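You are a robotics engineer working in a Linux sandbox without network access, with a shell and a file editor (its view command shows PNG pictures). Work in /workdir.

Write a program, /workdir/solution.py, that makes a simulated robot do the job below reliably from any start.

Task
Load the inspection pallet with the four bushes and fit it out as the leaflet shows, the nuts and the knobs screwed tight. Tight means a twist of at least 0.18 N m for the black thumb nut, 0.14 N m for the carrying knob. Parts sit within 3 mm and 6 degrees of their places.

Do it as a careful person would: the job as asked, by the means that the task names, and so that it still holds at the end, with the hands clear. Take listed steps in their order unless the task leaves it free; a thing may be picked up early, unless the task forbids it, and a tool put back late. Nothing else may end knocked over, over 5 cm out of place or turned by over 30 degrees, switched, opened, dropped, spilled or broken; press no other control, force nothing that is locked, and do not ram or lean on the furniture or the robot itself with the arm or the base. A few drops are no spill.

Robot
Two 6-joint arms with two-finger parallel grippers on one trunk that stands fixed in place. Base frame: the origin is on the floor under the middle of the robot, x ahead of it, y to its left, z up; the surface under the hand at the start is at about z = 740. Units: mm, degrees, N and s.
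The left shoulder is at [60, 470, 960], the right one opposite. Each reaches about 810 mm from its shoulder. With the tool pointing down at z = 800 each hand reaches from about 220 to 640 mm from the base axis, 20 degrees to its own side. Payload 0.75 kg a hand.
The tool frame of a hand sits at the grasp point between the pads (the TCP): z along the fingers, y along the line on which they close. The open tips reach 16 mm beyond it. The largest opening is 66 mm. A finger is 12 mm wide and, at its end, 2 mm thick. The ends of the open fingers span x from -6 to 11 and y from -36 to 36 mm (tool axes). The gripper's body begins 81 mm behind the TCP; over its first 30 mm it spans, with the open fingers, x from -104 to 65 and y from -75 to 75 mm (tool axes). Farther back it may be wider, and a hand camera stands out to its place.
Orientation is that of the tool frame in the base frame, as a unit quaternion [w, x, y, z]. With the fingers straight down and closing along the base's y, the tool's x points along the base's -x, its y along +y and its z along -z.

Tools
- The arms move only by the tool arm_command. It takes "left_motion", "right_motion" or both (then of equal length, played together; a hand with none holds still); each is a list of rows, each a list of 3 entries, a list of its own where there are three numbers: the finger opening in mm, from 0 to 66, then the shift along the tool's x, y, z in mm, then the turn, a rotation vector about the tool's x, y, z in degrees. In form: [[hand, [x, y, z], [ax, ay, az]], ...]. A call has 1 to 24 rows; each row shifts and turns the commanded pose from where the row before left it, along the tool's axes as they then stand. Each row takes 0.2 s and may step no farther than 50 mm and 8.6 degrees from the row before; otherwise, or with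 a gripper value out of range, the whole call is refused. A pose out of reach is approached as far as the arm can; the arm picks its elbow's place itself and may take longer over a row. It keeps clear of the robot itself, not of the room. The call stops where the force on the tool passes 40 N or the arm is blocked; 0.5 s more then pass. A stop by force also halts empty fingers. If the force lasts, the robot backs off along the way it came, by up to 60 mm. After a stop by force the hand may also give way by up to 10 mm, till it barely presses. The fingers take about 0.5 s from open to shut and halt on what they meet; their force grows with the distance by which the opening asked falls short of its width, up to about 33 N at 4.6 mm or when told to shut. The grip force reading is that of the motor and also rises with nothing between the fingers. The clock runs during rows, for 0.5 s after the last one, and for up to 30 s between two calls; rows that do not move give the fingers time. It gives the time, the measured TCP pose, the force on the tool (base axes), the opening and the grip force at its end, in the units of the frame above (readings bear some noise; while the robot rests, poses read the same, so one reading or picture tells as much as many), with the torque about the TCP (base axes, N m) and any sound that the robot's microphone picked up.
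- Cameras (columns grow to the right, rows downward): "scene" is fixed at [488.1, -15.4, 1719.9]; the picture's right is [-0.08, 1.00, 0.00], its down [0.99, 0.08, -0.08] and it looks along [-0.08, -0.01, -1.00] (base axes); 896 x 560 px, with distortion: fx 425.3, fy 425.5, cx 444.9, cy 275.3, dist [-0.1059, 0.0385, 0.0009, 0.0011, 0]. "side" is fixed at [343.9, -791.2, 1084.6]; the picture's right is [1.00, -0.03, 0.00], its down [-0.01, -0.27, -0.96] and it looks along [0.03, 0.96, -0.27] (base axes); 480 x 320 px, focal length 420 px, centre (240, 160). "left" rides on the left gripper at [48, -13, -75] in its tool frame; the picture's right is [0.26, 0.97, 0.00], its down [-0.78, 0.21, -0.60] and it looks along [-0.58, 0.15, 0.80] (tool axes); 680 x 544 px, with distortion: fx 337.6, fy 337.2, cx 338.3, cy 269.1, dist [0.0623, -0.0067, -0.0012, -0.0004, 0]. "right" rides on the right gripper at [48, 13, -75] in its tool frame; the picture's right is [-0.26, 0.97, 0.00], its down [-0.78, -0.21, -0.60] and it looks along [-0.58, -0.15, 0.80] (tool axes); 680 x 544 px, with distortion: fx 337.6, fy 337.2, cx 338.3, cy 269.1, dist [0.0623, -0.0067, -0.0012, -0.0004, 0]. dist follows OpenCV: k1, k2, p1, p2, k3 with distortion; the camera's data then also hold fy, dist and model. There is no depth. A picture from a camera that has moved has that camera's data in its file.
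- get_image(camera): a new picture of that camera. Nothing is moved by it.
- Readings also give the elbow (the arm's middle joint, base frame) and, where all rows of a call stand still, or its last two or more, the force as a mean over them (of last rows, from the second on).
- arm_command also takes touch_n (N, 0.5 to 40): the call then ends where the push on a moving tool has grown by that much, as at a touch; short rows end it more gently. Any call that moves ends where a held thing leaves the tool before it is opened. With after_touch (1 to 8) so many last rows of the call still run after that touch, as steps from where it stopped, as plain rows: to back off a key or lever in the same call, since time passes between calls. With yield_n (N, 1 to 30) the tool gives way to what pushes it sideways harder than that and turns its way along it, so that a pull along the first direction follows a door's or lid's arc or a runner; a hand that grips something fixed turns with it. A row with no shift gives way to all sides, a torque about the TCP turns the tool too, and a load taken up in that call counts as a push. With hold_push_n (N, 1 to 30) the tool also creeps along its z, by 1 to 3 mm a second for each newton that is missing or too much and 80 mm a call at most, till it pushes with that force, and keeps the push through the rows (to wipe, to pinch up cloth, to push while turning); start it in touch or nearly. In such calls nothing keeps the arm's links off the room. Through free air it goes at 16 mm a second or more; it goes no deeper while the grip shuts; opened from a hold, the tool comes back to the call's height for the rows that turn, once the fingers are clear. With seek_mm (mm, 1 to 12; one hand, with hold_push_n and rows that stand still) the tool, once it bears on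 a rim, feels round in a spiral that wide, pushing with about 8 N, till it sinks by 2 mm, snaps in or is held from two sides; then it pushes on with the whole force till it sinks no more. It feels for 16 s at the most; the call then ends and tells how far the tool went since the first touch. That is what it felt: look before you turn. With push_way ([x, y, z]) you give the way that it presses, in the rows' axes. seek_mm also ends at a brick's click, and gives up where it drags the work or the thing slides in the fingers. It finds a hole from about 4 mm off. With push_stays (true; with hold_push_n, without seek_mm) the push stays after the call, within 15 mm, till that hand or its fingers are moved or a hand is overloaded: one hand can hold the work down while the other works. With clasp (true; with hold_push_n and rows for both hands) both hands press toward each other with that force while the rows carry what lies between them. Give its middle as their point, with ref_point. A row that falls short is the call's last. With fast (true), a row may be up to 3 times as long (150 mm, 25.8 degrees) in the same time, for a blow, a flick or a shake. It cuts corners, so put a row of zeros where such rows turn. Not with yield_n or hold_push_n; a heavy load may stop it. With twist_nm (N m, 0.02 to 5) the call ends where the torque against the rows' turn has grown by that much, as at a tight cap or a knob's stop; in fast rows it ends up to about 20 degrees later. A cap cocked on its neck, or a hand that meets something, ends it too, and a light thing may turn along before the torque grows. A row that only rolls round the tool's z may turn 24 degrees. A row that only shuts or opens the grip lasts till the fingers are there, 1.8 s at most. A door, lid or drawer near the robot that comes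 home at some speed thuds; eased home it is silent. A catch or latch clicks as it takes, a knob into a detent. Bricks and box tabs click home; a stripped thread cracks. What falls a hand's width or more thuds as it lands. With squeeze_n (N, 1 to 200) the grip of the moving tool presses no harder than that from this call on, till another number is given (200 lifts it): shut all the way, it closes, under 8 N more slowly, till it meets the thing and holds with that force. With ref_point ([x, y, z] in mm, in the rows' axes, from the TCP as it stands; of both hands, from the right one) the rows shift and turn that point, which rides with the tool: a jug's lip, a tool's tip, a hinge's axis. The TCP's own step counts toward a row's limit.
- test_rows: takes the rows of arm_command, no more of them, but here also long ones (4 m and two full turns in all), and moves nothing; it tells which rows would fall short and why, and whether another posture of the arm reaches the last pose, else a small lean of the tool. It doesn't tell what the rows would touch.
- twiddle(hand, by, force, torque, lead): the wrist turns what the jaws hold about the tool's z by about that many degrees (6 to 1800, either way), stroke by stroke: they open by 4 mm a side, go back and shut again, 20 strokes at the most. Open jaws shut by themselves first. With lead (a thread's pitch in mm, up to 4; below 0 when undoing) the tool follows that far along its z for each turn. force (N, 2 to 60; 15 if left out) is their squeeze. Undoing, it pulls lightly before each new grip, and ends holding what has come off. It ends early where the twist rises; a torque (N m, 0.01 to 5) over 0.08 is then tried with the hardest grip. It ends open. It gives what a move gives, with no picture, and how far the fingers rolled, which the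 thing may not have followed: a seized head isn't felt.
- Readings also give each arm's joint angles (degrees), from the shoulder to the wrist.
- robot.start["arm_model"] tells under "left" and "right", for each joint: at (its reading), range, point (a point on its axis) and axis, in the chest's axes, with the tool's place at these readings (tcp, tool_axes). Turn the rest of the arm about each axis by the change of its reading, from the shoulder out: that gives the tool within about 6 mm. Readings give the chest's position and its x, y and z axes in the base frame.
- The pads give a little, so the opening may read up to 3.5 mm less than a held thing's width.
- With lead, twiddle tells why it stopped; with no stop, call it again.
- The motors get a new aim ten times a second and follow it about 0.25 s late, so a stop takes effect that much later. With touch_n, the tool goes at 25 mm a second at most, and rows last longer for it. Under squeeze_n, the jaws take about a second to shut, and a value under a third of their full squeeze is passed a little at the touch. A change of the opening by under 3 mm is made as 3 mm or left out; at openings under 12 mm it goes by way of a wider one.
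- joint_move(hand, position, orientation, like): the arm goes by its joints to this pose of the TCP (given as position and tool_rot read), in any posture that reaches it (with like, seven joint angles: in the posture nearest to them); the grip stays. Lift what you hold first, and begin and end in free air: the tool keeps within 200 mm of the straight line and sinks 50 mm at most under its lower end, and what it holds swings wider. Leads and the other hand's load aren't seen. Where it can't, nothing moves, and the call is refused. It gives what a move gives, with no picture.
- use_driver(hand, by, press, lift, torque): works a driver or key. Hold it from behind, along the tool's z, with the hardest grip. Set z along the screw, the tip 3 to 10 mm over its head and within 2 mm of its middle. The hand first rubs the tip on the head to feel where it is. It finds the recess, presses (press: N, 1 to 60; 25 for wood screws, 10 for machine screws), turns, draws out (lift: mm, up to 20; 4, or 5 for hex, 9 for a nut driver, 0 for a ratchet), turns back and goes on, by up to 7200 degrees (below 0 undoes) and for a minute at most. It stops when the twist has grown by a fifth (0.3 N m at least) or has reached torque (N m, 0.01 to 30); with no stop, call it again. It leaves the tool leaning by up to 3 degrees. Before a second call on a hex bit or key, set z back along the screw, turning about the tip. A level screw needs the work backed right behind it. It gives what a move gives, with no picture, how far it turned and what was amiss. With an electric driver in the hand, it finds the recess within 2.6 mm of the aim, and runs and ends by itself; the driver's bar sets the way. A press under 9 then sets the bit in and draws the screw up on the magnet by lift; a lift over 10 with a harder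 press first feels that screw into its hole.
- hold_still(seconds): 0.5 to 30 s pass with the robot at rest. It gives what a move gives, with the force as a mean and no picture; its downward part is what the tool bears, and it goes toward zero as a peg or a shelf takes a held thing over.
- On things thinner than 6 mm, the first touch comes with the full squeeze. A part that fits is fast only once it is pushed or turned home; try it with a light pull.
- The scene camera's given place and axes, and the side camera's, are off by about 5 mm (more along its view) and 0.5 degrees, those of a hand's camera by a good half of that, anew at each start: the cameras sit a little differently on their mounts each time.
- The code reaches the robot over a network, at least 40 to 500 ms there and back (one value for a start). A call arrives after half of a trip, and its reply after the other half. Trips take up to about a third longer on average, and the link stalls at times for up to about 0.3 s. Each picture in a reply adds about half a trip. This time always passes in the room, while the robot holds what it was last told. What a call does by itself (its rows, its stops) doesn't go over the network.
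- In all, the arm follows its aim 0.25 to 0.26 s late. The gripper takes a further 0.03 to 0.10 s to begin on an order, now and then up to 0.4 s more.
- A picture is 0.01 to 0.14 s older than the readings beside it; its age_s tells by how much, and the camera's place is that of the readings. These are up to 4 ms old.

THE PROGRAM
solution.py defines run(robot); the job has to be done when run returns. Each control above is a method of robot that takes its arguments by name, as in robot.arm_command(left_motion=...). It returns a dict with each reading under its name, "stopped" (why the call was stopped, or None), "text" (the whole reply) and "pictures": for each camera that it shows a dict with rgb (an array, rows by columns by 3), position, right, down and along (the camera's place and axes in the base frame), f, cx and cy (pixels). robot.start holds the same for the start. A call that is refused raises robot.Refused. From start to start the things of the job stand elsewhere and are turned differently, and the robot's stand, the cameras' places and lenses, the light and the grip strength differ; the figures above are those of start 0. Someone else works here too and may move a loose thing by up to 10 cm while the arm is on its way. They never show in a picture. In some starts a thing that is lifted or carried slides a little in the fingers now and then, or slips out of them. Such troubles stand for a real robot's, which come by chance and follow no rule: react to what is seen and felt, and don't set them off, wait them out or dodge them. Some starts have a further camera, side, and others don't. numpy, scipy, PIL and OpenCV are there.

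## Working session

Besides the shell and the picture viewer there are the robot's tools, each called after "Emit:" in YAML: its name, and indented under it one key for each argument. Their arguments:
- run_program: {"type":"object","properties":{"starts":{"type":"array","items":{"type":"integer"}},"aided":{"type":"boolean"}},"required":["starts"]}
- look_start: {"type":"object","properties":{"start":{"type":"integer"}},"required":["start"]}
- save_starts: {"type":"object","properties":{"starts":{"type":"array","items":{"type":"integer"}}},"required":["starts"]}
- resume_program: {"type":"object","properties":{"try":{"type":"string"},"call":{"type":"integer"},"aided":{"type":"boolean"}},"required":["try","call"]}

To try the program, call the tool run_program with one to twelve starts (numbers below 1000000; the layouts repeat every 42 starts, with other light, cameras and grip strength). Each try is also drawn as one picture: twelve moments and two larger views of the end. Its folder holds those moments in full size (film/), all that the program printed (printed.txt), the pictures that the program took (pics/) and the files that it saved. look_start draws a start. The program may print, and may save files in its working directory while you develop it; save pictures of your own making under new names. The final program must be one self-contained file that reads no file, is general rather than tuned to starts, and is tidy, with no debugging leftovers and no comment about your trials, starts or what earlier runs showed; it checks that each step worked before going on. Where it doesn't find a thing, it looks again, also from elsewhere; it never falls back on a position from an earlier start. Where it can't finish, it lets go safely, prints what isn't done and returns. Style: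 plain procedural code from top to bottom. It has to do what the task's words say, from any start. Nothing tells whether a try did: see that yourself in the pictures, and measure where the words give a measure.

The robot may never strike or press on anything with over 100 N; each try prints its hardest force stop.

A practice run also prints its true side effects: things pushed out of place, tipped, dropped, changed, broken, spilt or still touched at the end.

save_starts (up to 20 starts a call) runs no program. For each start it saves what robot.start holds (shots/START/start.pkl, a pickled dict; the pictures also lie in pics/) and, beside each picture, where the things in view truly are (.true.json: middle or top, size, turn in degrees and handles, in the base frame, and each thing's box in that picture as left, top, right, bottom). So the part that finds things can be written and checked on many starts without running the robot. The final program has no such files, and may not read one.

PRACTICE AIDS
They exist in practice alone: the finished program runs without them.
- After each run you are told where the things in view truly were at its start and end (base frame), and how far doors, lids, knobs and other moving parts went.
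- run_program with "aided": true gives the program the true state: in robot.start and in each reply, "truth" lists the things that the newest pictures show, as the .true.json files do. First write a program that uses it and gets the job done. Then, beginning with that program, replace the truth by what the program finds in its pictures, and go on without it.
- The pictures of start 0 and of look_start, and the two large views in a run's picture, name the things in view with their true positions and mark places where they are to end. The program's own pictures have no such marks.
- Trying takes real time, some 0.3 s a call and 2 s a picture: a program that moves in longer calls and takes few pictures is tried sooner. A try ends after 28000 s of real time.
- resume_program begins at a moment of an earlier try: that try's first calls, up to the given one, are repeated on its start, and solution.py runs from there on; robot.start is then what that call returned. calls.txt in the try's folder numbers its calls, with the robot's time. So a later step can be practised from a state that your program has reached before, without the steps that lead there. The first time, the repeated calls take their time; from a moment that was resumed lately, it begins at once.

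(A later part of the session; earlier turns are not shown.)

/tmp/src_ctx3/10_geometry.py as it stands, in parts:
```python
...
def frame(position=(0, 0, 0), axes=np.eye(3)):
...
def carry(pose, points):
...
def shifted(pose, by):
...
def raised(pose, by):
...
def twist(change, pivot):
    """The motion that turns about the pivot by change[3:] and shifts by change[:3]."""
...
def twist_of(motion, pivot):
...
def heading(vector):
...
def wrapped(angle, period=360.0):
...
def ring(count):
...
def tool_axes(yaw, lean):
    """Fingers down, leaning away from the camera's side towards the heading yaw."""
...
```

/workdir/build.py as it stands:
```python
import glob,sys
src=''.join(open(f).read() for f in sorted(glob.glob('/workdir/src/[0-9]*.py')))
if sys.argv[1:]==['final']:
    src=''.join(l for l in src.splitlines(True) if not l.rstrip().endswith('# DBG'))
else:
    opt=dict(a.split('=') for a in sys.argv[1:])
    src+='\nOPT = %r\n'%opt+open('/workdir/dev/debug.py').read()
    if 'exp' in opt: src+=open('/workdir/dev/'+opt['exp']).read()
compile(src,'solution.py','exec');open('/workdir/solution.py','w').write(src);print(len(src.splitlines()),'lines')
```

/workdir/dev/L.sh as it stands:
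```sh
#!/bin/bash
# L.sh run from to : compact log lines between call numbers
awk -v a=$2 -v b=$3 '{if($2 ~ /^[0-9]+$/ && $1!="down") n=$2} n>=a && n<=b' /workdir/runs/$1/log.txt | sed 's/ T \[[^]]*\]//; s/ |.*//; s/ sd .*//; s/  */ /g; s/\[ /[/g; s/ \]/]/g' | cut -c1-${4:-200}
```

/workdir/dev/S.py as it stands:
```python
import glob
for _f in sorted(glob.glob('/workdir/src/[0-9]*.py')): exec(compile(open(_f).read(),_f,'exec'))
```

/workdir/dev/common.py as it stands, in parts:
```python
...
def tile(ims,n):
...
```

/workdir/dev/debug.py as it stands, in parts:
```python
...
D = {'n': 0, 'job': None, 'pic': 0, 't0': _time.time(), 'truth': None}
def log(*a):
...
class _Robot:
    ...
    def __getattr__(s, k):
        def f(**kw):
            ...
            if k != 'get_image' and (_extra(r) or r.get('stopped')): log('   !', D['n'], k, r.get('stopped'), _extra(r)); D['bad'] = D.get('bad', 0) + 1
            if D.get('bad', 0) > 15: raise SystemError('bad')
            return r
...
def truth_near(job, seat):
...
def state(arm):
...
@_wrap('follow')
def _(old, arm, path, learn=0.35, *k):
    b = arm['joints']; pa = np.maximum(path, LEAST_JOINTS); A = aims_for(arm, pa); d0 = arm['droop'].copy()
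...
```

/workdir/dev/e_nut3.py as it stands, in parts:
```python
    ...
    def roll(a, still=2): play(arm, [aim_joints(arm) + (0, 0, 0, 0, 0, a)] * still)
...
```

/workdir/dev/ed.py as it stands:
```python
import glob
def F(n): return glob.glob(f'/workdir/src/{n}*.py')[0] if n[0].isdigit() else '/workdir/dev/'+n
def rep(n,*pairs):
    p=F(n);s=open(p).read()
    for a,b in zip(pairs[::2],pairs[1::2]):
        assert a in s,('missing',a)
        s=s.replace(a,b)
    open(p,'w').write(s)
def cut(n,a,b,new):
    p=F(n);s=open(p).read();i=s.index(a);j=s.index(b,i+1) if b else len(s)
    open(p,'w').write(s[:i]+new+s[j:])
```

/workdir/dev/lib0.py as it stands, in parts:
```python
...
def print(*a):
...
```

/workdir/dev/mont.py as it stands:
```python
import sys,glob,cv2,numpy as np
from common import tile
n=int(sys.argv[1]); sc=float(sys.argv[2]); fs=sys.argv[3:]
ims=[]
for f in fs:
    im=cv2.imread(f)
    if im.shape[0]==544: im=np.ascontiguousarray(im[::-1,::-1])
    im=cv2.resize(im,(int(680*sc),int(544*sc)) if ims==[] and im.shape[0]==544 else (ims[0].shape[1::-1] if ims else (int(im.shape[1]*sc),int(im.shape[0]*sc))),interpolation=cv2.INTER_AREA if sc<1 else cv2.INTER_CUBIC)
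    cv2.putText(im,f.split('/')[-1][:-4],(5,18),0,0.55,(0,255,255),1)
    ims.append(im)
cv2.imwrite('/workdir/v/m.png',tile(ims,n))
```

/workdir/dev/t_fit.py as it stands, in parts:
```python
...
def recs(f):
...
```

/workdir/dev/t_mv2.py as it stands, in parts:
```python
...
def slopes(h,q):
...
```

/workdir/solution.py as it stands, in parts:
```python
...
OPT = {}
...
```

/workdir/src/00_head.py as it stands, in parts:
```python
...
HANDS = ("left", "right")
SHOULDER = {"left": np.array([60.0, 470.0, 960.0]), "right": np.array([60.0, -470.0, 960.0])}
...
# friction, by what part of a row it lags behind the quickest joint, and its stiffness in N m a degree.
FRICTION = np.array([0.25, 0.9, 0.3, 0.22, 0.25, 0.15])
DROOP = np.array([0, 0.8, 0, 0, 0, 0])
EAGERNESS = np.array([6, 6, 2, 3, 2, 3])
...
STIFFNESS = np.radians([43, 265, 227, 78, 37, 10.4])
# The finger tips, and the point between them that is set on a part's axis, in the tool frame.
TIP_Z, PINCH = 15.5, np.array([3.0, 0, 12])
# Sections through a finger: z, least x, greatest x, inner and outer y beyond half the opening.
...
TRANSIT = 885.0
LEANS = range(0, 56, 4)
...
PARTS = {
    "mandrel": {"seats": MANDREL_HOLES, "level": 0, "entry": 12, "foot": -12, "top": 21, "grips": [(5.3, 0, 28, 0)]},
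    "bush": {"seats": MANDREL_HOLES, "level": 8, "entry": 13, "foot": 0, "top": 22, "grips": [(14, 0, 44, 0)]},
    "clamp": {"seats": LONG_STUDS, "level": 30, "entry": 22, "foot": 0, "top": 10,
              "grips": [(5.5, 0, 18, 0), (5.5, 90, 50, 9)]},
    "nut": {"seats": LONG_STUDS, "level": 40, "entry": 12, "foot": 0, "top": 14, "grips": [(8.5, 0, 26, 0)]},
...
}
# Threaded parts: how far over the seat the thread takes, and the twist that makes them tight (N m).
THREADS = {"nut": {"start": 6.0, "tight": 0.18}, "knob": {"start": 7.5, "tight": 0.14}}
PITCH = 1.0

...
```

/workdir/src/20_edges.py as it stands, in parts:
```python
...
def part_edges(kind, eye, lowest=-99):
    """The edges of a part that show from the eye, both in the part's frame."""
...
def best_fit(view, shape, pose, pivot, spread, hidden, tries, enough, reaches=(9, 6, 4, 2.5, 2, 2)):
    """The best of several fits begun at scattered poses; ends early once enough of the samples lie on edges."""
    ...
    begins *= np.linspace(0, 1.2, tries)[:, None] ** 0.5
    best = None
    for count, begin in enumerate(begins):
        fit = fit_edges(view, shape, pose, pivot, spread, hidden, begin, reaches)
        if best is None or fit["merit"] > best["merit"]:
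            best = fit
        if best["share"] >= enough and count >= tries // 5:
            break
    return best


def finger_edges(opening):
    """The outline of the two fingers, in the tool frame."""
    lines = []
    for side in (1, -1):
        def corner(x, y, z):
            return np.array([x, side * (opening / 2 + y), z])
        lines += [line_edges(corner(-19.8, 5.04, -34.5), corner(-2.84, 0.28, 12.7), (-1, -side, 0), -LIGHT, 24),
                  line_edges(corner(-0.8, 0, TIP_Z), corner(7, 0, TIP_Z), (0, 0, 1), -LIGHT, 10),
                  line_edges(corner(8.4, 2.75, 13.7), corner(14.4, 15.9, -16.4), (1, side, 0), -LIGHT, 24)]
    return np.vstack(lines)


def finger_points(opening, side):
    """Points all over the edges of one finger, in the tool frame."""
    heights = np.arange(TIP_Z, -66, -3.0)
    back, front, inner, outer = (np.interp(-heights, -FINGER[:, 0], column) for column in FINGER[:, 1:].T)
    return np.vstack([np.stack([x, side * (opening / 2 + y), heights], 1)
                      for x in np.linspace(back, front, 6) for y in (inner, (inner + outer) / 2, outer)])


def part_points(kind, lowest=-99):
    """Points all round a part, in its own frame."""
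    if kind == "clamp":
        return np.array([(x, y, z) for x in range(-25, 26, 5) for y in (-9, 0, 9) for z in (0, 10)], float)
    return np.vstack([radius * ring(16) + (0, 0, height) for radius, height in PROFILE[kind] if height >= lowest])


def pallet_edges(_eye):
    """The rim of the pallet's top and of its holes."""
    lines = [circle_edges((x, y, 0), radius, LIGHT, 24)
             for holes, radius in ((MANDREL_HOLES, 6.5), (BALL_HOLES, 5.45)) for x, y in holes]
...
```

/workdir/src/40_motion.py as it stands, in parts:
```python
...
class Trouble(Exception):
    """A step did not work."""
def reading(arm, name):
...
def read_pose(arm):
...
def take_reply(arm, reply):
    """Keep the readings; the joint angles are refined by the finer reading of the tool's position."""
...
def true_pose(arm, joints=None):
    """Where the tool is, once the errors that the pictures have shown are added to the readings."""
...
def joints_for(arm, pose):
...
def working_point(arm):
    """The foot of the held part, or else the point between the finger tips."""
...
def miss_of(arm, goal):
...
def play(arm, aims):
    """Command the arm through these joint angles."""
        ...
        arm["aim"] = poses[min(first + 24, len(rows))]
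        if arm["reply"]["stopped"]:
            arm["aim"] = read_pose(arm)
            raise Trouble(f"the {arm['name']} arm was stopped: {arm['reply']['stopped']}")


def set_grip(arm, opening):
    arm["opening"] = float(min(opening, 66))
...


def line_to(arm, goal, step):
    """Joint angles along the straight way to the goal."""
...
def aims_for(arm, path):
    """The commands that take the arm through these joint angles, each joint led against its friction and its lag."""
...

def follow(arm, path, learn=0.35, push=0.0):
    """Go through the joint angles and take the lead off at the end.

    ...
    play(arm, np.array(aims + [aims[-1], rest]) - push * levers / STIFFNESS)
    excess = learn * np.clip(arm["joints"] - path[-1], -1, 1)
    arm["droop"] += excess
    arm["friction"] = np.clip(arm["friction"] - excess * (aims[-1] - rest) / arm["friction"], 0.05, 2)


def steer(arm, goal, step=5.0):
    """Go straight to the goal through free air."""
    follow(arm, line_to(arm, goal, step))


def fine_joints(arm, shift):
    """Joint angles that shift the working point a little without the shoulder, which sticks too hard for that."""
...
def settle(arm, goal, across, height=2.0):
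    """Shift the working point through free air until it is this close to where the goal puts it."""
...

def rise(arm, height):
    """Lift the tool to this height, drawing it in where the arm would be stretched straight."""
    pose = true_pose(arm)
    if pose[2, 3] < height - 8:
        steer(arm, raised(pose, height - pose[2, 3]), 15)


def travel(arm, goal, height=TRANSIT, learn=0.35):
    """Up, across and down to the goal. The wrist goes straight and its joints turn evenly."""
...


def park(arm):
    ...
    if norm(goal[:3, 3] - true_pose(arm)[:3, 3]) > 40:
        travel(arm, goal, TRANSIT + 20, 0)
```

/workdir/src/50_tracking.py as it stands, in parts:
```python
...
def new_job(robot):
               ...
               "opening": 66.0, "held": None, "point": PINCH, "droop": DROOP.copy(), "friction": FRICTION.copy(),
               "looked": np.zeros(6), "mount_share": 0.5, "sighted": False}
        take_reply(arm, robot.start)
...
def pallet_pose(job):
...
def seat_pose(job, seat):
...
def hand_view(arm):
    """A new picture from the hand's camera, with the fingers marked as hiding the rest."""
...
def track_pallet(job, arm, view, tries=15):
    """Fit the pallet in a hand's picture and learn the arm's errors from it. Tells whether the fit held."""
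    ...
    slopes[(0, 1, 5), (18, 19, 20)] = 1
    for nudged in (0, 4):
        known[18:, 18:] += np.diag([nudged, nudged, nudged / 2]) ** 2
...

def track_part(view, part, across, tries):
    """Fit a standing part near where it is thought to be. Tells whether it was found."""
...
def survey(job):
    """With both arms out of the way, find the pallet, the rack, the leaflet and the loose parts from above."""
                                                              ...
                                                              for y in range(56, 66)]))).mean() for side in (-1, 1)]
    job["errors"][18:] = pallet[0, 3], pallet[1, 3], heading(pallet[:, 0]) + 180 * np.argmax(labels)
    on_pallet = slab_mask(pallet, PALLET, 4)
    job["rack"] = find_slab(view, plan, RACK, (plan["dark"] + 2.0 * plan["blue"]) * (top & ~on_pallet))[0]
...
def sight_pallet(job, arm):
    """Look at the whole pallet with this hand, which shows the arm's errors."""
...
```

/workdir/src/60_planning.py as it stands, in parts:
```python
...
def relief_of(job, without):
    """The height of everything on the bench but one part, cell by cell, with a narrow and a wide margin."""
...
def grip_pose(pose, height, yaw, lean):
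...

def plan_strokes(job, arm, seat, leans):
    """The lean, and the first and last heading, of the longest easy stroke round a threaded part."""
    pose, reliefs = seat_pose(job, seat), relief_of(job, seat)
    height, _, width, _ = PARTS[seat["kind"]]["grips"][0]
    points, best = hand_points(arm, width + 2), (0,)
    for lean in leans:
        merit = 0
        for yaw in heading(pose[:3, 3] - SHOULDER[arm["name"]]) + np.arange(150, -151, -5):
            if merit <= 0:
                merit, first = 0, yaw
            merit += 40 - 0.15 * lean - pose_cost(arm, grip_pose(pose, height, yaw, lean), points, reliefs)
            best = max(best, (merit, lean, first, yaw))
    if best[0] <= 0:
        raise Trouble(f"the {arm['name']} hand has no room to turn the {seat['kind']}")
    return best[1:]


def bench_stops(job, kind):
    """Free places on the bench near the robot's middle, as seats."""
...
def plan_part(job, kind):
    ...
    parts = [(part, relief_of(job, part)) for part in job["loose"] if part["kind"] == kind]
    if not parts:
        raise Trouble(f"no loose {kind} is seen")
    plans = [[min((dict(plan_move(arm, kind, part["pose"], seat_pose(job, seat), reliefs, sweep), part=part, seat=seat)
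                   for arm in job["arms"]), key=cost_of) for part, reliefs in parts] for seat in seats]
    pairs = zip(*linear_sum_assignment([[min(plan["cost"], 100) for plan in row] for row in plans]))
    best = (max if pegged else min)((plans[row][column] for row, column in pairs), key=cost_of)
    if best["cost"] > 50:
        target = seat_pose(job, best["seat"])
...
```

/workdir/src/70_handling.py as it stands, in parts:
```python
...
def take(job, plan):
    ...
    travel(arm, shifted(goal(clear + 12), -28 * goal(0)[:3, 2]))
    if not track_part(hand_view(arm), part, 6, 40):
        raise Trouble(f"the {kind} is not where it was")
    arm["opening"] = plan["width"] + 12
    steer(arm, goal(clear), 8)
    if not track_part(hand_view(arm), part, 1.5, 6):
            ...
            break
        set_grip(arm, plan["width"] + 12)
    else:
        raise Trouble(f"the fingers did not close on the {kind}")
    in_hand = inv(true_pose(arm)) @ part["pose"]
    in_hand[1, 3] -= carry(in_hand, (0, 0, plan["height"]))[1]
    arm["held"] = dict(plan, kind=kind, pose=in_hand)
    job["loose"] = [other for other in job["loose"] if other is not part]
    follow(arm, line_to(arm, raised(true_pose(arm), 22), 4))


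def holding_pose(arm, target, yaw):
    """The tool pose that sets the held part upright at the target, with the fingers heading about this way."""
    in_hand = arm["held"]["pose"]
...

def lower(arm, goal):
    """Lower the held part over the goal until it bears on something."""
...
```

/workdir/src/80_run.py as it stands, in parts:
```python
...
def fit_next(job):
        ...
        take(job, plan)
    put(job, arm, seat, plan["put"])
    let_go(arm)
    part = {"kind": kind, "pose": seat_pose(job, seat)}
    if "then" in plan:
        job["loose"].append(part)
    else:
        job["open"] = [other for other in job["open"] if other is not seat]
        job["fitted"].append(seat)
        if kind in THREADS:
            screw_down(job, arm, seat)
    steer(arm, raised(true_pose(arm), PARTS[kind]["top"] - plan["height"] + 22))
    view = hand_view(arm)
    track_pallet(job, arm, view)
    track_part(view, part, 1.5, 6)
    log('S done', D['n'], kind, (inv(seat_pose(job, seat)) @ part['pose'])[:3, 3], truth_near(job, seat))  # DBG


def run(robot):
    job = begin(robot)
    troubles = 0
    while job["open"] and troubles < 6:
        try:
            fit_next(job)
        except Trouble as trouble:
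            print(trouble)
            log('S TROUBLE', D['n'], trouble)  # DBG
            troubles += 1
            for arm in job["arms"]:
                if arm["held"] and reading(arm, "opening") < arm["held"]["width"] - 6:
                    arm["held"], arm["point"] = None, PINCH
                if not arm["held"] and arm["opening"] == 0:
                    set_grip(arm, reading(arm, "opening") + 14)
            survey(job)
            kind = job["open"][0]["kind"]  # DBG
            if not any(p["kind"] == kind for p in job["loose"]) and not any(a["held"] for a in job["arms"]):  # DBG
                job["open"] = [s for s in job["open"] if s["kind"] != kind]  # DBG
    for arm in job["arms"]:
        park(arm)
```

View /workdir/v/m.png

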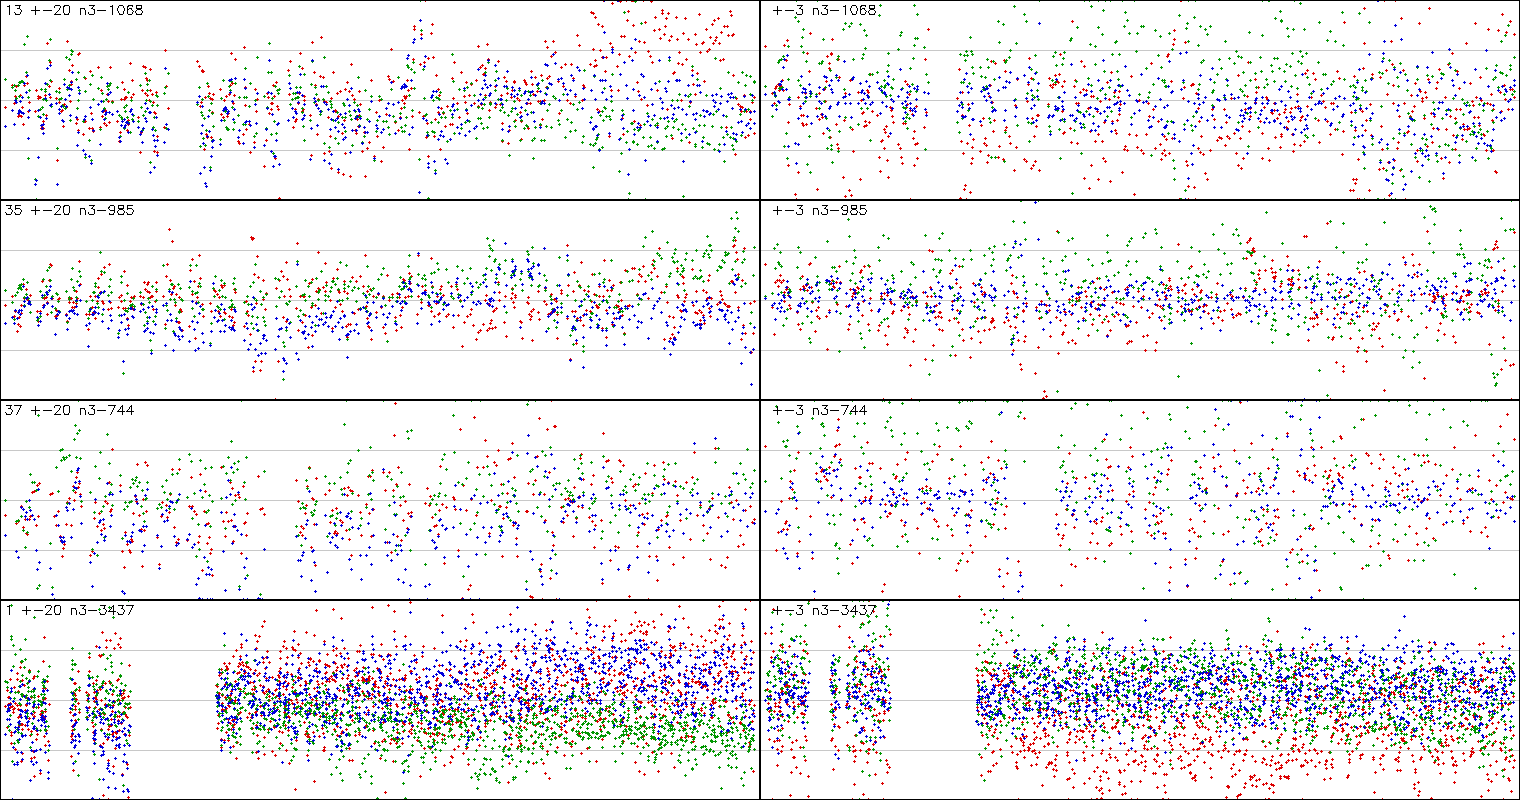

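```bash
cd /workdir; cat > dev/t_mv3.py <<'E'
import sys,pickle; sys.path.insert(0,'/workdir/dev')
from t_fit import *
S=[]
for s in (2,37,35,6,13,14,1,17):
  M=list(recs(f'/workdir/runs/021_start{s}/moves.pkl'))
  for hand in HANDS:
    m=[x for x in M if x['hand']==hand and x['learn']>0 and x['n']<(270 if s==2 else 390) and abs(x['F'][2])<4]
    if len(m)>=40: S.append(m)
def arr(m):
    y=np.array([x['end']-x['aim'] for x in m]);sg=np.array([np.sign(x['aim']-x['rest']) for x in m])
    last=np.array([(x['path'][-1]-(x['path'][-2] if len(x['path'])>1 else x['begin'])) for x in m])
    ok=(np.abs(last)*EAGERNESS>FRICTION*1.3)&(np.sign(last)==sg)
    return y,sg,last,ok,np.array([x['count'] for x in m]),np.array([x['end'] for x in m])
for gd,gf in ((.35,.35),(.2,.2),(.2,.05),(.12,.05),(.06,.03),(0,0)):
    E=[[] for _ in range(6)]
    for m in S:
        y,sg,last,ok,c,q=arr(m);d=np.array([.05,.7,-.35,.25,.35,-.1]);f=np.array([.2,.95,.48,.3,.34,.2])
        for i in range(len(y)):
            e=(y[i]-d+sg[i]*f)*ok[i]
            for j in range(6):
                if ok[i,j]:E[j].append(e[j])
            e=np.clip(e,-1,1);d=d+gd*e;f=f-gf*e*sg[i]
    print(gd,gf,np.array([np.sqrt(np.mean(np.clip(e,-1.5,1.5)**2)) for e in E]))
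A=[np.concatenate(z) for z in zip(*[arr(m) for m in S])];y,sg,last,ok,c,q=A
for j in range(6):
  for name,sel in (('single',c==1),('long',c>1)):
    k=ok[:,j]&sel
    if k.sum()<30: continue
    X=np.c_[np.ones(len(y)),-sg[:,j],last[:,j],np.sin(np.radians(q[:,1]))-.7,np.sin(np.radians(q[:,1]+q[:,2]))-.8,np.sin(np.radians(q[:,1]+q[:,2]+q[:,4])),1/np.sin(np.radians(q[:,2]-11))-1.3][k]
    w=np.linalg.lstsq(X,y[k,j],rcond=None)[0];r=y[k,j]-X@w
    print(j,name,k.sum(),w,'%.2f'%r.std(),'sd by J3',[round(float(r[(q[k,2]>a)&(q[k,2]<b)].std()),2) for a,b in((20,45),(45,70),(70,100),(100,150))])
E
python3 dev/t_mv3.py 2>&1 | grep -v Warn | tail -20
```

```text
0.35 0.35 [0.11 0.4  0.45 0.33 0.32 0.28]
0.2 0.2 [0.11 0.38 0.44 0.34 0.33 0.27]
0.2 0.05 [0.11 0.36 0.44 0.33 0.34 0.28]
0.12 0.05 [0.11 0.37 0.44 0.34 0.35 0.28]
0.06 0.03 [0.11 0.37 0.45 0.37 0.35 0.3 ]
0 0 [0.15 0.42 0.5  0.43 0.39 0.37]
0 single 378 [ 0.03  0.18 -0.25 -0.02 -0.09  0.12  0.05] 0.14 sd by J3 [0.13, 0.13, 0.14, 0.17]
0 long 92 [ 0.04  0.15  0.04  0.11 -0.49  0.2   0.04] 0.15 sd by J3 [0.1, 0.11, 0.11, 0.21]
1 single 34 [ 0.71  0.82 -0.35 -0.86 -0.33  0.52  1.2 ] 0.24 sd by J3 [0.24, 0.25, 0.25, 0.07]
1 long 720 [0.66 1.04 0.18 0.59 0.95 0.01 0.25] 0.29 sd by J3 [0.42, 0.3, 0.27, 0.23]
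2 single 348 [-0.39  0.48 -0.05 -0.16 -0.15  0.22 -0.77] 0.37 sd by J3 [0.47, 0.43, 0.27, 0.25]
2 long 376 [-0.37  0.33 -0.12 -0.22  0.44  0.3  -0.78] 0.48 sd by J3 [0.66, 0.51, 0.34, 0.26]
3 single 140 [ 0.35  0.14 -0.48 -0.82  0.37 -0.06 -0.09] 0.46 sd by J3 [0.49, 0.45, 0.45, 0.47]
3 long 281 [ 0.31  0.29 -0.13 -0.51 -0.93  0.37  0.22] 0.36 sd by J3 [0.38, 0.36, 0.32, 0.37]
4 single 429 [ 0.29  0.35 -0.02 -0.36  1.01  0.32  0.2 ] 0.34 sd by J3 [0.37, 0.35, 0.27, 0.34]
4 long 736 [ 0.26  0.3  -0.07 -0.09  0.5   0.18  0.34] 0.36 sd by J3 [0.44, 0.39, 0.3, 0.31]
5 single 388 [-0.11  0.15 -0.29  1.21  0.25 -0.14 -0.37] 0.34 sd by J3 [0.46, 0.3, 0.3, 0.36]
5 long 368 [-0.15  0.24  0.01  0.27  0.92 -0.1  -0.21] 0.35 sd by J3 [0.33, 0.33, 0.31, 0.43]
```

```bash
cd /workdir; python3 - <<'E'
import glob,json
for s,lo,hi in ((37,0,900),(2,585,640)):
  last={}
  for f in sorted(glob.glob(f'runs/021_start{s}/pics/*.true.json'),key=lambda p:int(p.split('/')[-1].split('_')[0]))[:3]: print(f)
E
R=runs/021_start; ls ${R}37/o0*.jpg | tail -6 | tr '\n' ' '; python3 dev/mont.py 4 0.55 ${R}37/o0716.jpg ${R}37/o0720.jpg ${R}37/o0727.jpg ${R}2/o0548.jpg; bash dev/L.sh 021_start37 716 723 150 | grep -v "fit "; grep SURVEY ${R}37/log.txt | sed -n 3p | cut -c1-200
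```

```text
runs/021_start37/o0698.jpg runs/021_start37/o0716.jpg runs/021_start37/o0720.jpg runs/021_start37/o0727.jpg runs/021_start37/o0734.jpg runs/021_start37/o0741.jpg  pallet True moved [-0.17 0.42 0.44 0.05 0.03 0.12] point [100.9 -0.26 65.37]
 part knob True [571.21 -219.29 761.48] on pallet [101.02 0.04 0.48]
S done 716 knob [0.04 -1.02 0.48] TRUE [0.8 0.2 0.] yaw 18 tilt 0 pal 574 -125 -101
STEP 716 knob sim 1230 real 2172
SPLAN 716 knob 28 right cost 100 lean 36 take 125 put 69 [478. -180. 740.] -> [-100. 0. 0.] 0.6s
 go 717 r [570.9 -219.1 873.] miss [0.89 -0.83 -1.03] rot 0.1 F [6.7 3.5 1.7] g 54.4/0
 go 719 r [487.4 -193.6 830.9] miss [1.57 -0.39 0.86] rot 0.6 F [-2.8 -0.5 -0.8] g 54.4/0
 part knob False [478.06 -180.12 740.] on pallet [80.24 -98.84 -21.]
S TROUBLE 720 the knob is not where it was
 go 721 r [485.9 -193.3 893.5] miss [0.42 0.83 -2.35] rot 0.5 F [-0.6 -0.3 0.5] g 54.4/0
 push 723 r [257.8 -648. 958.] miss [5.35 -1.96 1.04] rot 0.8 F [-0.8 0. -0.5] g 54.4/0
SURVEY 554 [ 592.81 -119.63  -99.  ] [('bush', [713.0, -435.0], 2.0), ('clamp', [849.0, -647.0], 1.6), ('knob', [402.0, -402.0], 0.2), ('knob', [478.0, -180.0], 0.3), ('ball', [633.0, -276.0], 0.1), (
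```

View /workdir/v/m.png

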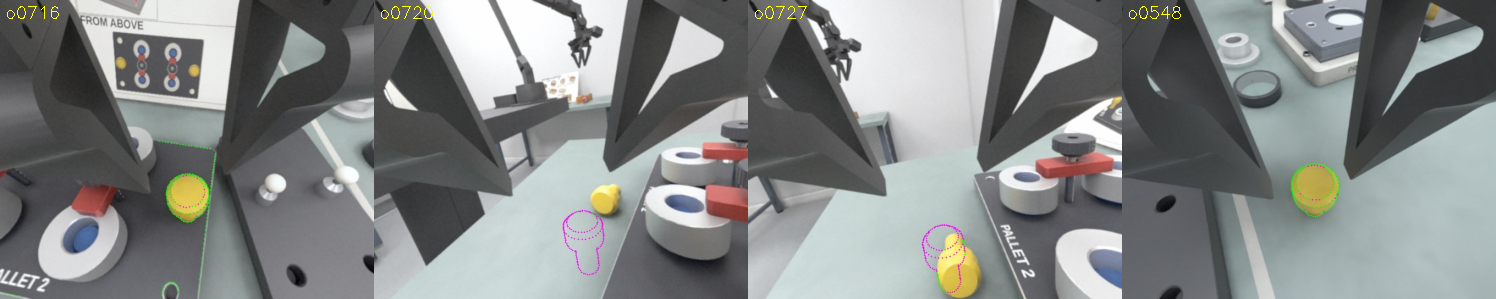

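```bash
cd /workdir; cp -r src src_021; python3 - <<'E'
import sys;sys.path.insert(0,'/workdir/dev')
from ed import *
rep('00',"FRICTION = np.array([0.25, 0.9, 0.3, 0.22, 0.25, 0.15])\nDROOP = np.array([0, 0.8, 0, 0, 0, 0])",
"FRICTION = np.array([0.2, 0.95, 0.45, 0.28, 0.32, 0.18])\nDROOP = np.array([0, 0.7, -0.3, 0.2, 0.3, -0.1])",
"""# The finger tips, and the point between them that is set on a part's axis, in the tool frame.
TIP_Z, PINCH = 15.5, np.array([3.0, 0, 12])""",
"""# In the tool frame: the finger tips, the point between them that is set on a part's axis, and their corner when shut.
TIP_Z, PINCH, CORNER = 15.5, np.array([3.0, 0, 12]), np.array([7.5, 0, 15.5])""",
"""THREADS = {"nut": {"start": 6.0, "tight": 0.18}, "knob": {"start": 7.5, "tight": 0.14}}
PITCH = 1.0""","""THREADS = {"nut": {"start": 6.0, "pitch": 1.0, "tight": 0.18}, "knob": {"start": 7.5, "pitch": 1.25, "tight": 0.14}}""",
"the thread takes, and the twist","the thread takes, its pitch, and the twist")
rep('40',"""        if arm["reply"]["stopped"]:
            arm["aim"] = read_pose(arm)
            raise""","""        if arm["reply"]["stopped"] or "out of reach" in arm["reply"]["text"]:
            arm["aim"], arm["astray"] = read_pose(arm), True
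        if arm["reply"]["stopped"]:
            raise""",
"""def set_grip(""",'''def renew_aim(arm):
    """After a stop the commanded pose is known only roughly; in free air it can be set anew."""
    try:
        take_reply(arm, arm["robot"].joint_move(
            hand=arm["name"], position=arm["aim"][:3, 3].tolist(), like=reading(arm, "joint angles").tolist(),
            orientation=np.roll(Rotation.from_matrix(arm["aim"][:3, :3]).as_quat(), 1).tolist()))
        arm["astray"] = False
    except arm["robot"].Refused:
        pass


def set_grip(''',
"def follow(arm, path, learn=0.35, push=0.0):","def follow(arm, path, learn=True, push=0.0):",
"""    excess = learn * np.clip(arm["joints"] - path[-1], -1, 1)
    arm["droop"] += excess
    arm["friction"] = np.clip(arm["friction"] - excess * (aims[-1] - rest) / arm["friction"], 0.05, 2)
""","""    if learn and reading(arm, "ft_force")[2] < 2.5:
        excess = np.clip(arm["joints"] - path[-1], -0.8, 0.8)
        arm["droop"] = np.clip(arm["droop"] + 0.22 * excess, DROOP - 1.2, DROOP + 1.2)
        arm["friction"] = np.clip(arm["friction"] - 0.1 * excess * (aims[-1] - rest) / arm["friction"],
                                  0.4 * FRICTION, FRICTION + 0.6)
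""",
"def travel(arm, goal, height=TRANSIT, learn=0.35):","def travel(arm, goal, height=TRANSIT, learn=True):",
"""    rise(arm, height)
    name, begin""","""    rise(arm, height)
    if arm["astray"]:
        renew_aim(arm)
    name, begin""","TRANSIT + 20, 0)","TRANSIT + 20, False)")
rep('50','"sighted": False}','"sighted": False, "astray": False}')
cut('50',"    for nudged in (0, 4):","def track_part",'''    best = None
    for nudged in (0, 4):
        known = known + np.diag([0] * 18 + [nudged, nudged, nudged / 2]) ** 2
        spread = slopes @ known @ slopes.T + 1e-4 * np.eye(6)
        fit = best_fit(view, pallet_edges, pallet, pallet[:3, 3], spread, hidden, tries + 8 * nudged, 0.8)
        sound = fit["hits"] >= 22 and fit["share"] >= np.interp(fit["hits"], (25, 60), (0.78, 0.55)) + 0.02 * nudged
        if sound and (best is None or fit["hits"] > 1.15 * best[0]["hits"]):
            best = fit, known, spread
        if sound and fit["share"] >= 0.8:
            break
    if best is None:
        return False
    fit, known, spread = best
    gain = known @ slopes.T @ inv(spread)
    job["errors"] += gain @ fit["change"]
    job["spread"] = known + gain @ (fit["spread"] - spread) @ gain.T
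    seen_from = inv(fit["pose"]) @ view["pose"]
    for _ in range(2):
        rest = true_pose(arm, view["joints"]) @ arm["mount"] @ inv(pallet_pose(job) @ seen_from)
        job["errors"] += gain @ twist_of(rest, pallet[:3, 3])
    view["pose"], arm["looked"] = true_pose(arm, view["joints"]) @ arm["mount"], view["joints"]
    return True


def track_held(arm, view):
    """Measure how the held part sits in the fingers."""
    held = arm["held"]
    kind, in_hand = held["kind"], dict(view, pose=arm["mount"])
    hidden, expected, least = view["hidden"] * (kind == "nut"), held["pose"], 20
    for spread, tries, share in (((1.2, 0.5, 1.2, 1, 1.5, 1), 6, 0.45), ((4, 1, 4, 2, 14, 2), 50, 0.55)):
        fit = best_fit(in_hand, lambda eye: part_edges(kind, eye), expected, PINCH, np.diag(spread) ** 2.0,
                       hidden, tries, 0.8)
        if fit["hits"] >= least and fit["share"] >= share:
            held["pose"], least = fit["pose"], 1.2 * fit["hits"]
        if fit["share"] >= 0.68:
            break
    arm["point"] = carry(held["pose"], (0, 0, PARTS[kind]["foot"]))


''')
cut('50','    job["errors"][18:] = pallet[0, 3]','    on_pallet = ','''    place = np.r_[pallet[:2, 3], heading(pallet[:, 0]) + 180 * np.argmax(labels)]
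    shift = wrapped(place - job["errors"][18:], np.array([1e4, 1e4, 180]))
    if job["rack"] is None:
        job["errors"][18:] = place
    elif norm(shift * (1, 1, 2)) > 12:
        job["errors"][18:] += shift
        job["spread"][18:, 18:] += np.diag([5, 5, 2]) ** 2
        for arm in job["arms"]:
            arm["sighted"] = False
''')
rep('60','''    if not parts:
        raise Trouble(f"no loose {kind} is seen")
''','''    if not parts:
        raise Trouble(f"no loose {kind} is seen")
    handed_on = [each for each in parts if "seat" in each[0]]
    if handed_on:
        parts, seats = handed_on, [handed_on[0][0]["seat"]]
''','    if best["cost"] > 50:','    if best["cost"] > 50 and not handed_on:')
cut('60',"def plan_strokes","def bench_stops",'''def plan_strokes(job, arm, seat, leans):
    """The lean, and the first and last heading, of the longest easy stroke round a threaded part."""
    pose, reliefs = seat_pose(job, seat), relief_of(job, seat)
    height, _, width, _ = PARTS[seat["kind"]]["grips"][0]
    points, best = hand_points(arm, width + 2), {"cost": 0}
    for lean in leans:
        cost = 0
        for yaw in heading(pose[:3, 3] - SHOULDER[arm["name"]]) + np.arange(150, -151, -5):
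            if cost >= 0:
                cost, first = 0, yaw
            cost += pose_cost(arm, grip_pose(pose, height, yaw, lean), points, reliefs) + 0.15 * lean - 40
            best = min(best, {"cost": cost, "arm": arm, "lean": lean, "first": first, "last": yaw}, key=cost_of)
    return best


''')
rep('70','''    if not track_part(hand_view(arm), part, 6, 40):
        raise Trouble(f"the {kind} is not where it was")
    arm["opening"] = plan["width"] + 12
''','''    job["loose"] = [other for other in job["loose"] if other is not part]
    view = hand_view(arm)
    if not (track_part(view, part, 6, 40) or track_part(view, part, 14, 150)):
        raise Trouble(f"the {kind} is not where it was")
    arm["opening"] = plan["width"] + (20 if kind == "knob" else 12)
''','''    job["loose"] = [other for other in job["loose"] if other is not part]
    follow(arm, line_to''','''    follow(arm, line_to''','''        set_grip(arm, plan["width"] + 12)
    else:
        raise Trouble(f"the fingers did not close on the {kind}")
''','''        if reading(arm, "opening") < plan["width"] / 2:
            raise Trouble(f"the {kind} was gone when the fingers closed")
        set_grip(arm, plan["width"] + 12)
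    else:
        raise Trouble(f"the fingers did not close well on the {kind}")
''')
cut('70',"def lower(",None,'''def feel_in(arm, goal, entry):
    """Bring the held part down on the mouth of its seat, and slide it towards the middle while it rests on the rim."""
    for _ in range(5):
        miss = miss_of(arm, goal)
        over = -miss[2] - entry
        if over < -2:
            return
        follow(arm, [fine_joints(arm, (miss[0], miss[1], -np.clip(over + 2, 2, 4)))], False, 2.0 * (over < 0.7))


def lower(arm):
    """Lower the tool until it bears on something."""
    path = [fine_joints(arm, (0, 0, -depth)) for depth in np.arange(1.5, 5, 1.5)]
    path += [joints_for(arm, raised(true_pose(arm, path[-1]), -depth)) for depth in np.arange(1.5, 40, 1.5)]
    aims = aims_for(arm, path)
    for first in range(0, len(aims), 2):
        before = working_point(arm)[2]
        play(arm, aims[first:first + 2])
        log('    down', first * 1.5 + 3, working_point(arm), state(arm))  # DBG
        if reading(arm, "ft_force")[2] > (4.5 if before - working_point(arm)[2] < 0.8 else 9):
            return


def put(job, arm, seat, yaw):
    """Bring the held part over the seat, line it up by the pictures and lower it in; where it sticks, try again."""
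    kind, entry = seat["kind"], seat["entry"]

    def goal(above):
        return raised(holding_pose(arm, seat_pose(job, seat), yaw), above)

    def look():
        view = hand_view(arm)
        track_held(arm, view)
        return track_pallet(job, arm, view)

    travel(arm, goal(entry + 32))
    if not look() and entry:
        log('S resight', D['n'])  # DBG
        survey(job)
        sight_pallet(job, arm)
        travel(arm, goal(entry + 32))
    steer(arm, goal(entry + 10))
    for offset in np.vstack([np.zeros((2, 3)), 1.0 * ring(4), 1.8 * ring(6)]):
        look()
        steer(arm, shifted(goal(entry + 5), offset))
        settle(arm, shifted(goal(entry + 3), offset), 0.7)
        if entry:
            feel_in(arm, shifted(goal(0), offset), entry)
        lower(arm)
        look()
        above = -miss_of(arm, goal(0))[2]
        log('S put', D['n'], kind, offset, 'above %.1f' % above, truth_near(job, seat))  # DBG
        if not entry or -4 < above < (entry - 1.2 if kind in THREADS else 3):
            return
        steer(arm, raised(true_pose(arm), entry + 8 - above), 3)
    raise Trouble(f"the {kind} does not go in")


def let_go(arm):
    """Take the push off and open the fingers."""
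    follow(arm, [arm["joints"]], False)
    set_grip(arm, reading(arm, "opening") + 14)
    arm["held"], arm["point"] = None, PINCH


# ---------------------------------------------------------------- screwing

def stance(arm):
    """The heading and the lean of the tool."""
    pose = true_pose(arm)
    ahead = heading(pose[:3, 3] - SHOULDER[arm["name"]])
    return np.array([ahead + wrapped(heading(pose[:, 1]) - 90 - ahead), -np.degrees(np.arcsin(pose[2, 0]))])


def felt_twist(arm):
    """The twist about the upright that the wrist's last motor works against."""
    axis = true_pose(arm)[:3, 2]
    return reading(arm, "wrist_torque") @ axis / axis[2]


def stroke(arm, angle, step, push=0.0):
    """Turn what the fingers hold clockwise about the upright through the working point."""
    begin, centre = true_pose(arm), working_point(arm)
    angles = np.linspace(0, angle, int(angle / step) + 2)[1:]
    follow(arm, [joints_for(arm, twist(np.r_[0, 0, 0, 0, 0, -each], centre) @ begin) for each in angles], False, push)


def start_thread(job, arm, seat):
    """Turn the held part on its stud, in short strokes that each begin from where the stud has let the hand go."""
    yaw, lean = stance(arm)
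    angle = np.clip(yaw - plan_strokes(job, arm, seat, [max(lean, 0)]).get("last", yaw), 50, 100)
    for _ in range(4):
        stroke(arm, angle / 4, 3, 3.0)
        log('S first', D['n'], round(angle), state(arm), truth_near(job, seat))  # DBG


def spin_down(job, arm, seat, above, yaw, lean):
    """Set the corner of the shut fingers on the part's top and lead it round the stud until the part sinks no more."""
    kind, axes, radius = seat["kind"], tool_axes(yaw, max(lean, 18)), 7.5
    top = carry(seat_pose(job, seat), (0, 0, PARTS[kind]["top"] + above))
    round_way = radius * ring(11)[::-1]
    arm["opening"], arm["point"] = 0.0, CORNER
    touch = frame(top + round_way[-1] - axes @ CORNER, axes)
    steer(arm, raised(touch, 24))
    steer(arm, raised(touch, 6))
    settle(arm, raised(touch, 2), 1.5)
    heights = []
    while len(heights) < 4 or len(heights) < 8 and heights[-3] - heights[-1] > 2.6 * THREADS[kind]["pitch"]:
        middle = (top - working_point(arm)) * (1, 1, not heights)
        sinking = np.outer(np.linspace(0, 2, 22), (0, 0, THREADS[kind]["pitch"]))
        follow(arm, [fine_joints(arm, middle + spot) for spot in np.tile(round_way, (2, 1)) - sinking], False, 5.0)
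        heights.append(working_point(arm)[2])
        log('S spin', D['n'], working_point(arm) - top - round_way[-1], state(arm), truth_near(job, seat))  # DBG
        if heights[-1] < top[2] - above - 4:
            break
    follow(arm, line_to(arm, raised(true_pose(arm), 22), 5), False)
    arm["point"] = PINCH


def tighten(job, arm, seat, yaw, lean):
    """Grip the part and turn it a little at a time. Gives the twists that were felt."""
    kind = seat["kind"]
    height, _, width, _ = PARTS[kind]["grips"][0]
    goal = grip_pose(seat_pose(job, seat), height, yaw, lean)
    steer(arm, raised(goal, 6))
    settle(arm, goal, 1.0, 1.5)
    set_grip(arm, 0)
    twists = []
    while len(twists) < 7 and -3.5 < reading(arm, "opening") - width < 2:
        stroke(arm, 8, 2)
        twists.append(felt_twist(arm))
        log('S tight', D['n'], np.array([twists[-1]] * 3), carry(inv(seat_pose(job, seat)), working_point(arm)), state(arm), truth_near(job, seat))  # DBG
    let_go(arm)
    return twists


def screw_down(job, seat):
    kind = seat["kind"]
    plan = min((plan_strokes(job, arm, seat, LEANS) for arm in job["arms"]), key=cost_of)
    if not plan["cost"]:
        raise Trouble(f"there is no room to turn the {kind}")
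    arm, lean, yaw = plan["arm"], plan["lean"], (plan["first"] + plan["last"]) / 2
    height, _, width, _ = PARTS[kind]["grips"][0]
    log('S strokes', arm['name'], lean, plan["first"] - plan["last"])  # DBG

    def hover():
        arm["opening"] = width + 14
        return grip_pose(seat_pose(job, seat), height + 26, yaw + 25, lean)

    use_arm(job, arm)
    travel(arm, hover())
    track_pallet(job, arm, hand_view(arm))
    spin_down(job, arm, seat, THREADS[kind]["start"], yaw, lean)
    for _ in range(4):
        steer(arm, hover())
        track_pallet(job, arm, hand_view(arm))
        tighten(job, arm, seat, yaw + 25, lean)
    seat["tight"] = True
''')
cut('80','    put(job, arm, seat, plan["put"])',None,'''    put(job, arm, seat, plan["put"])
    above = THREADS[kind]["start"] if kind in THREADS and seat["entry"] else 0
    if above:
        start_thread(job, arm, seat)
    let_go(arm)
    steer(arm, raised(true_pose(arm), PARTS[kind]["top"] - plan["height"] + 22))
    view = hand_view(arm)
    track_pallet(job, arm, view)
    part = {"kind": kind, "pose": raised(seat_pose(job, seat), above)}
    seen = track_part(view, part, 1.5, 6)
    log('S done', D['n'], kind, seen, (inv(seat_pose(job, seat)) @ part['pose'])[:3, 3], truth_near(job, seat))  # DBG
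    if "then" in plan:
        job["loose"].append(dict(part, seat=plan["then"]))
    else:
        job["open"] = [other for other in job["open"] if other is not seat]
        job["fitted"].append(seat)


def slack(job):
    return [seat for seat in job["fitted"] if seat["kind"] in THREADS and not seat.get("tight")]


def run(robot):
    job = begin(robot)
    troubles = 0
    while (job["open"] or slack(job)) and troubles < 6:
        try:
            if slack(job):
                screw_down(job, slack(job)[0])
            else:
                fit_next(job)
        except Trouble as trouble:
            print(trouble)
            log('S TROUBLE', D['n'], trouble)  # DBG
            troubles += 1
            for arm in job["arms"]:
                if arm["held"] and reading(arm, "opening") < arm["held"]["width"] - 6:
                    arm["held"], arm["point"] = None, PINCH
                if not arm["held"] and arm["opening"] == 0:
                    set_grip(arm, reading(arm, "opening") + 14)
            survey(job)
    for arm in job["arms"]:
        park(arm)
''')
rep('debug.py',"if D.get('bad', 0) > 15:","if D.get('bad', 0) > 15 or D['n'] > int(OPT.get('cap', 1800)):","learn=0.35","learn=True")
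E
python3 build.py only=nut,knob cap=330
```

```text
1415 lines
```

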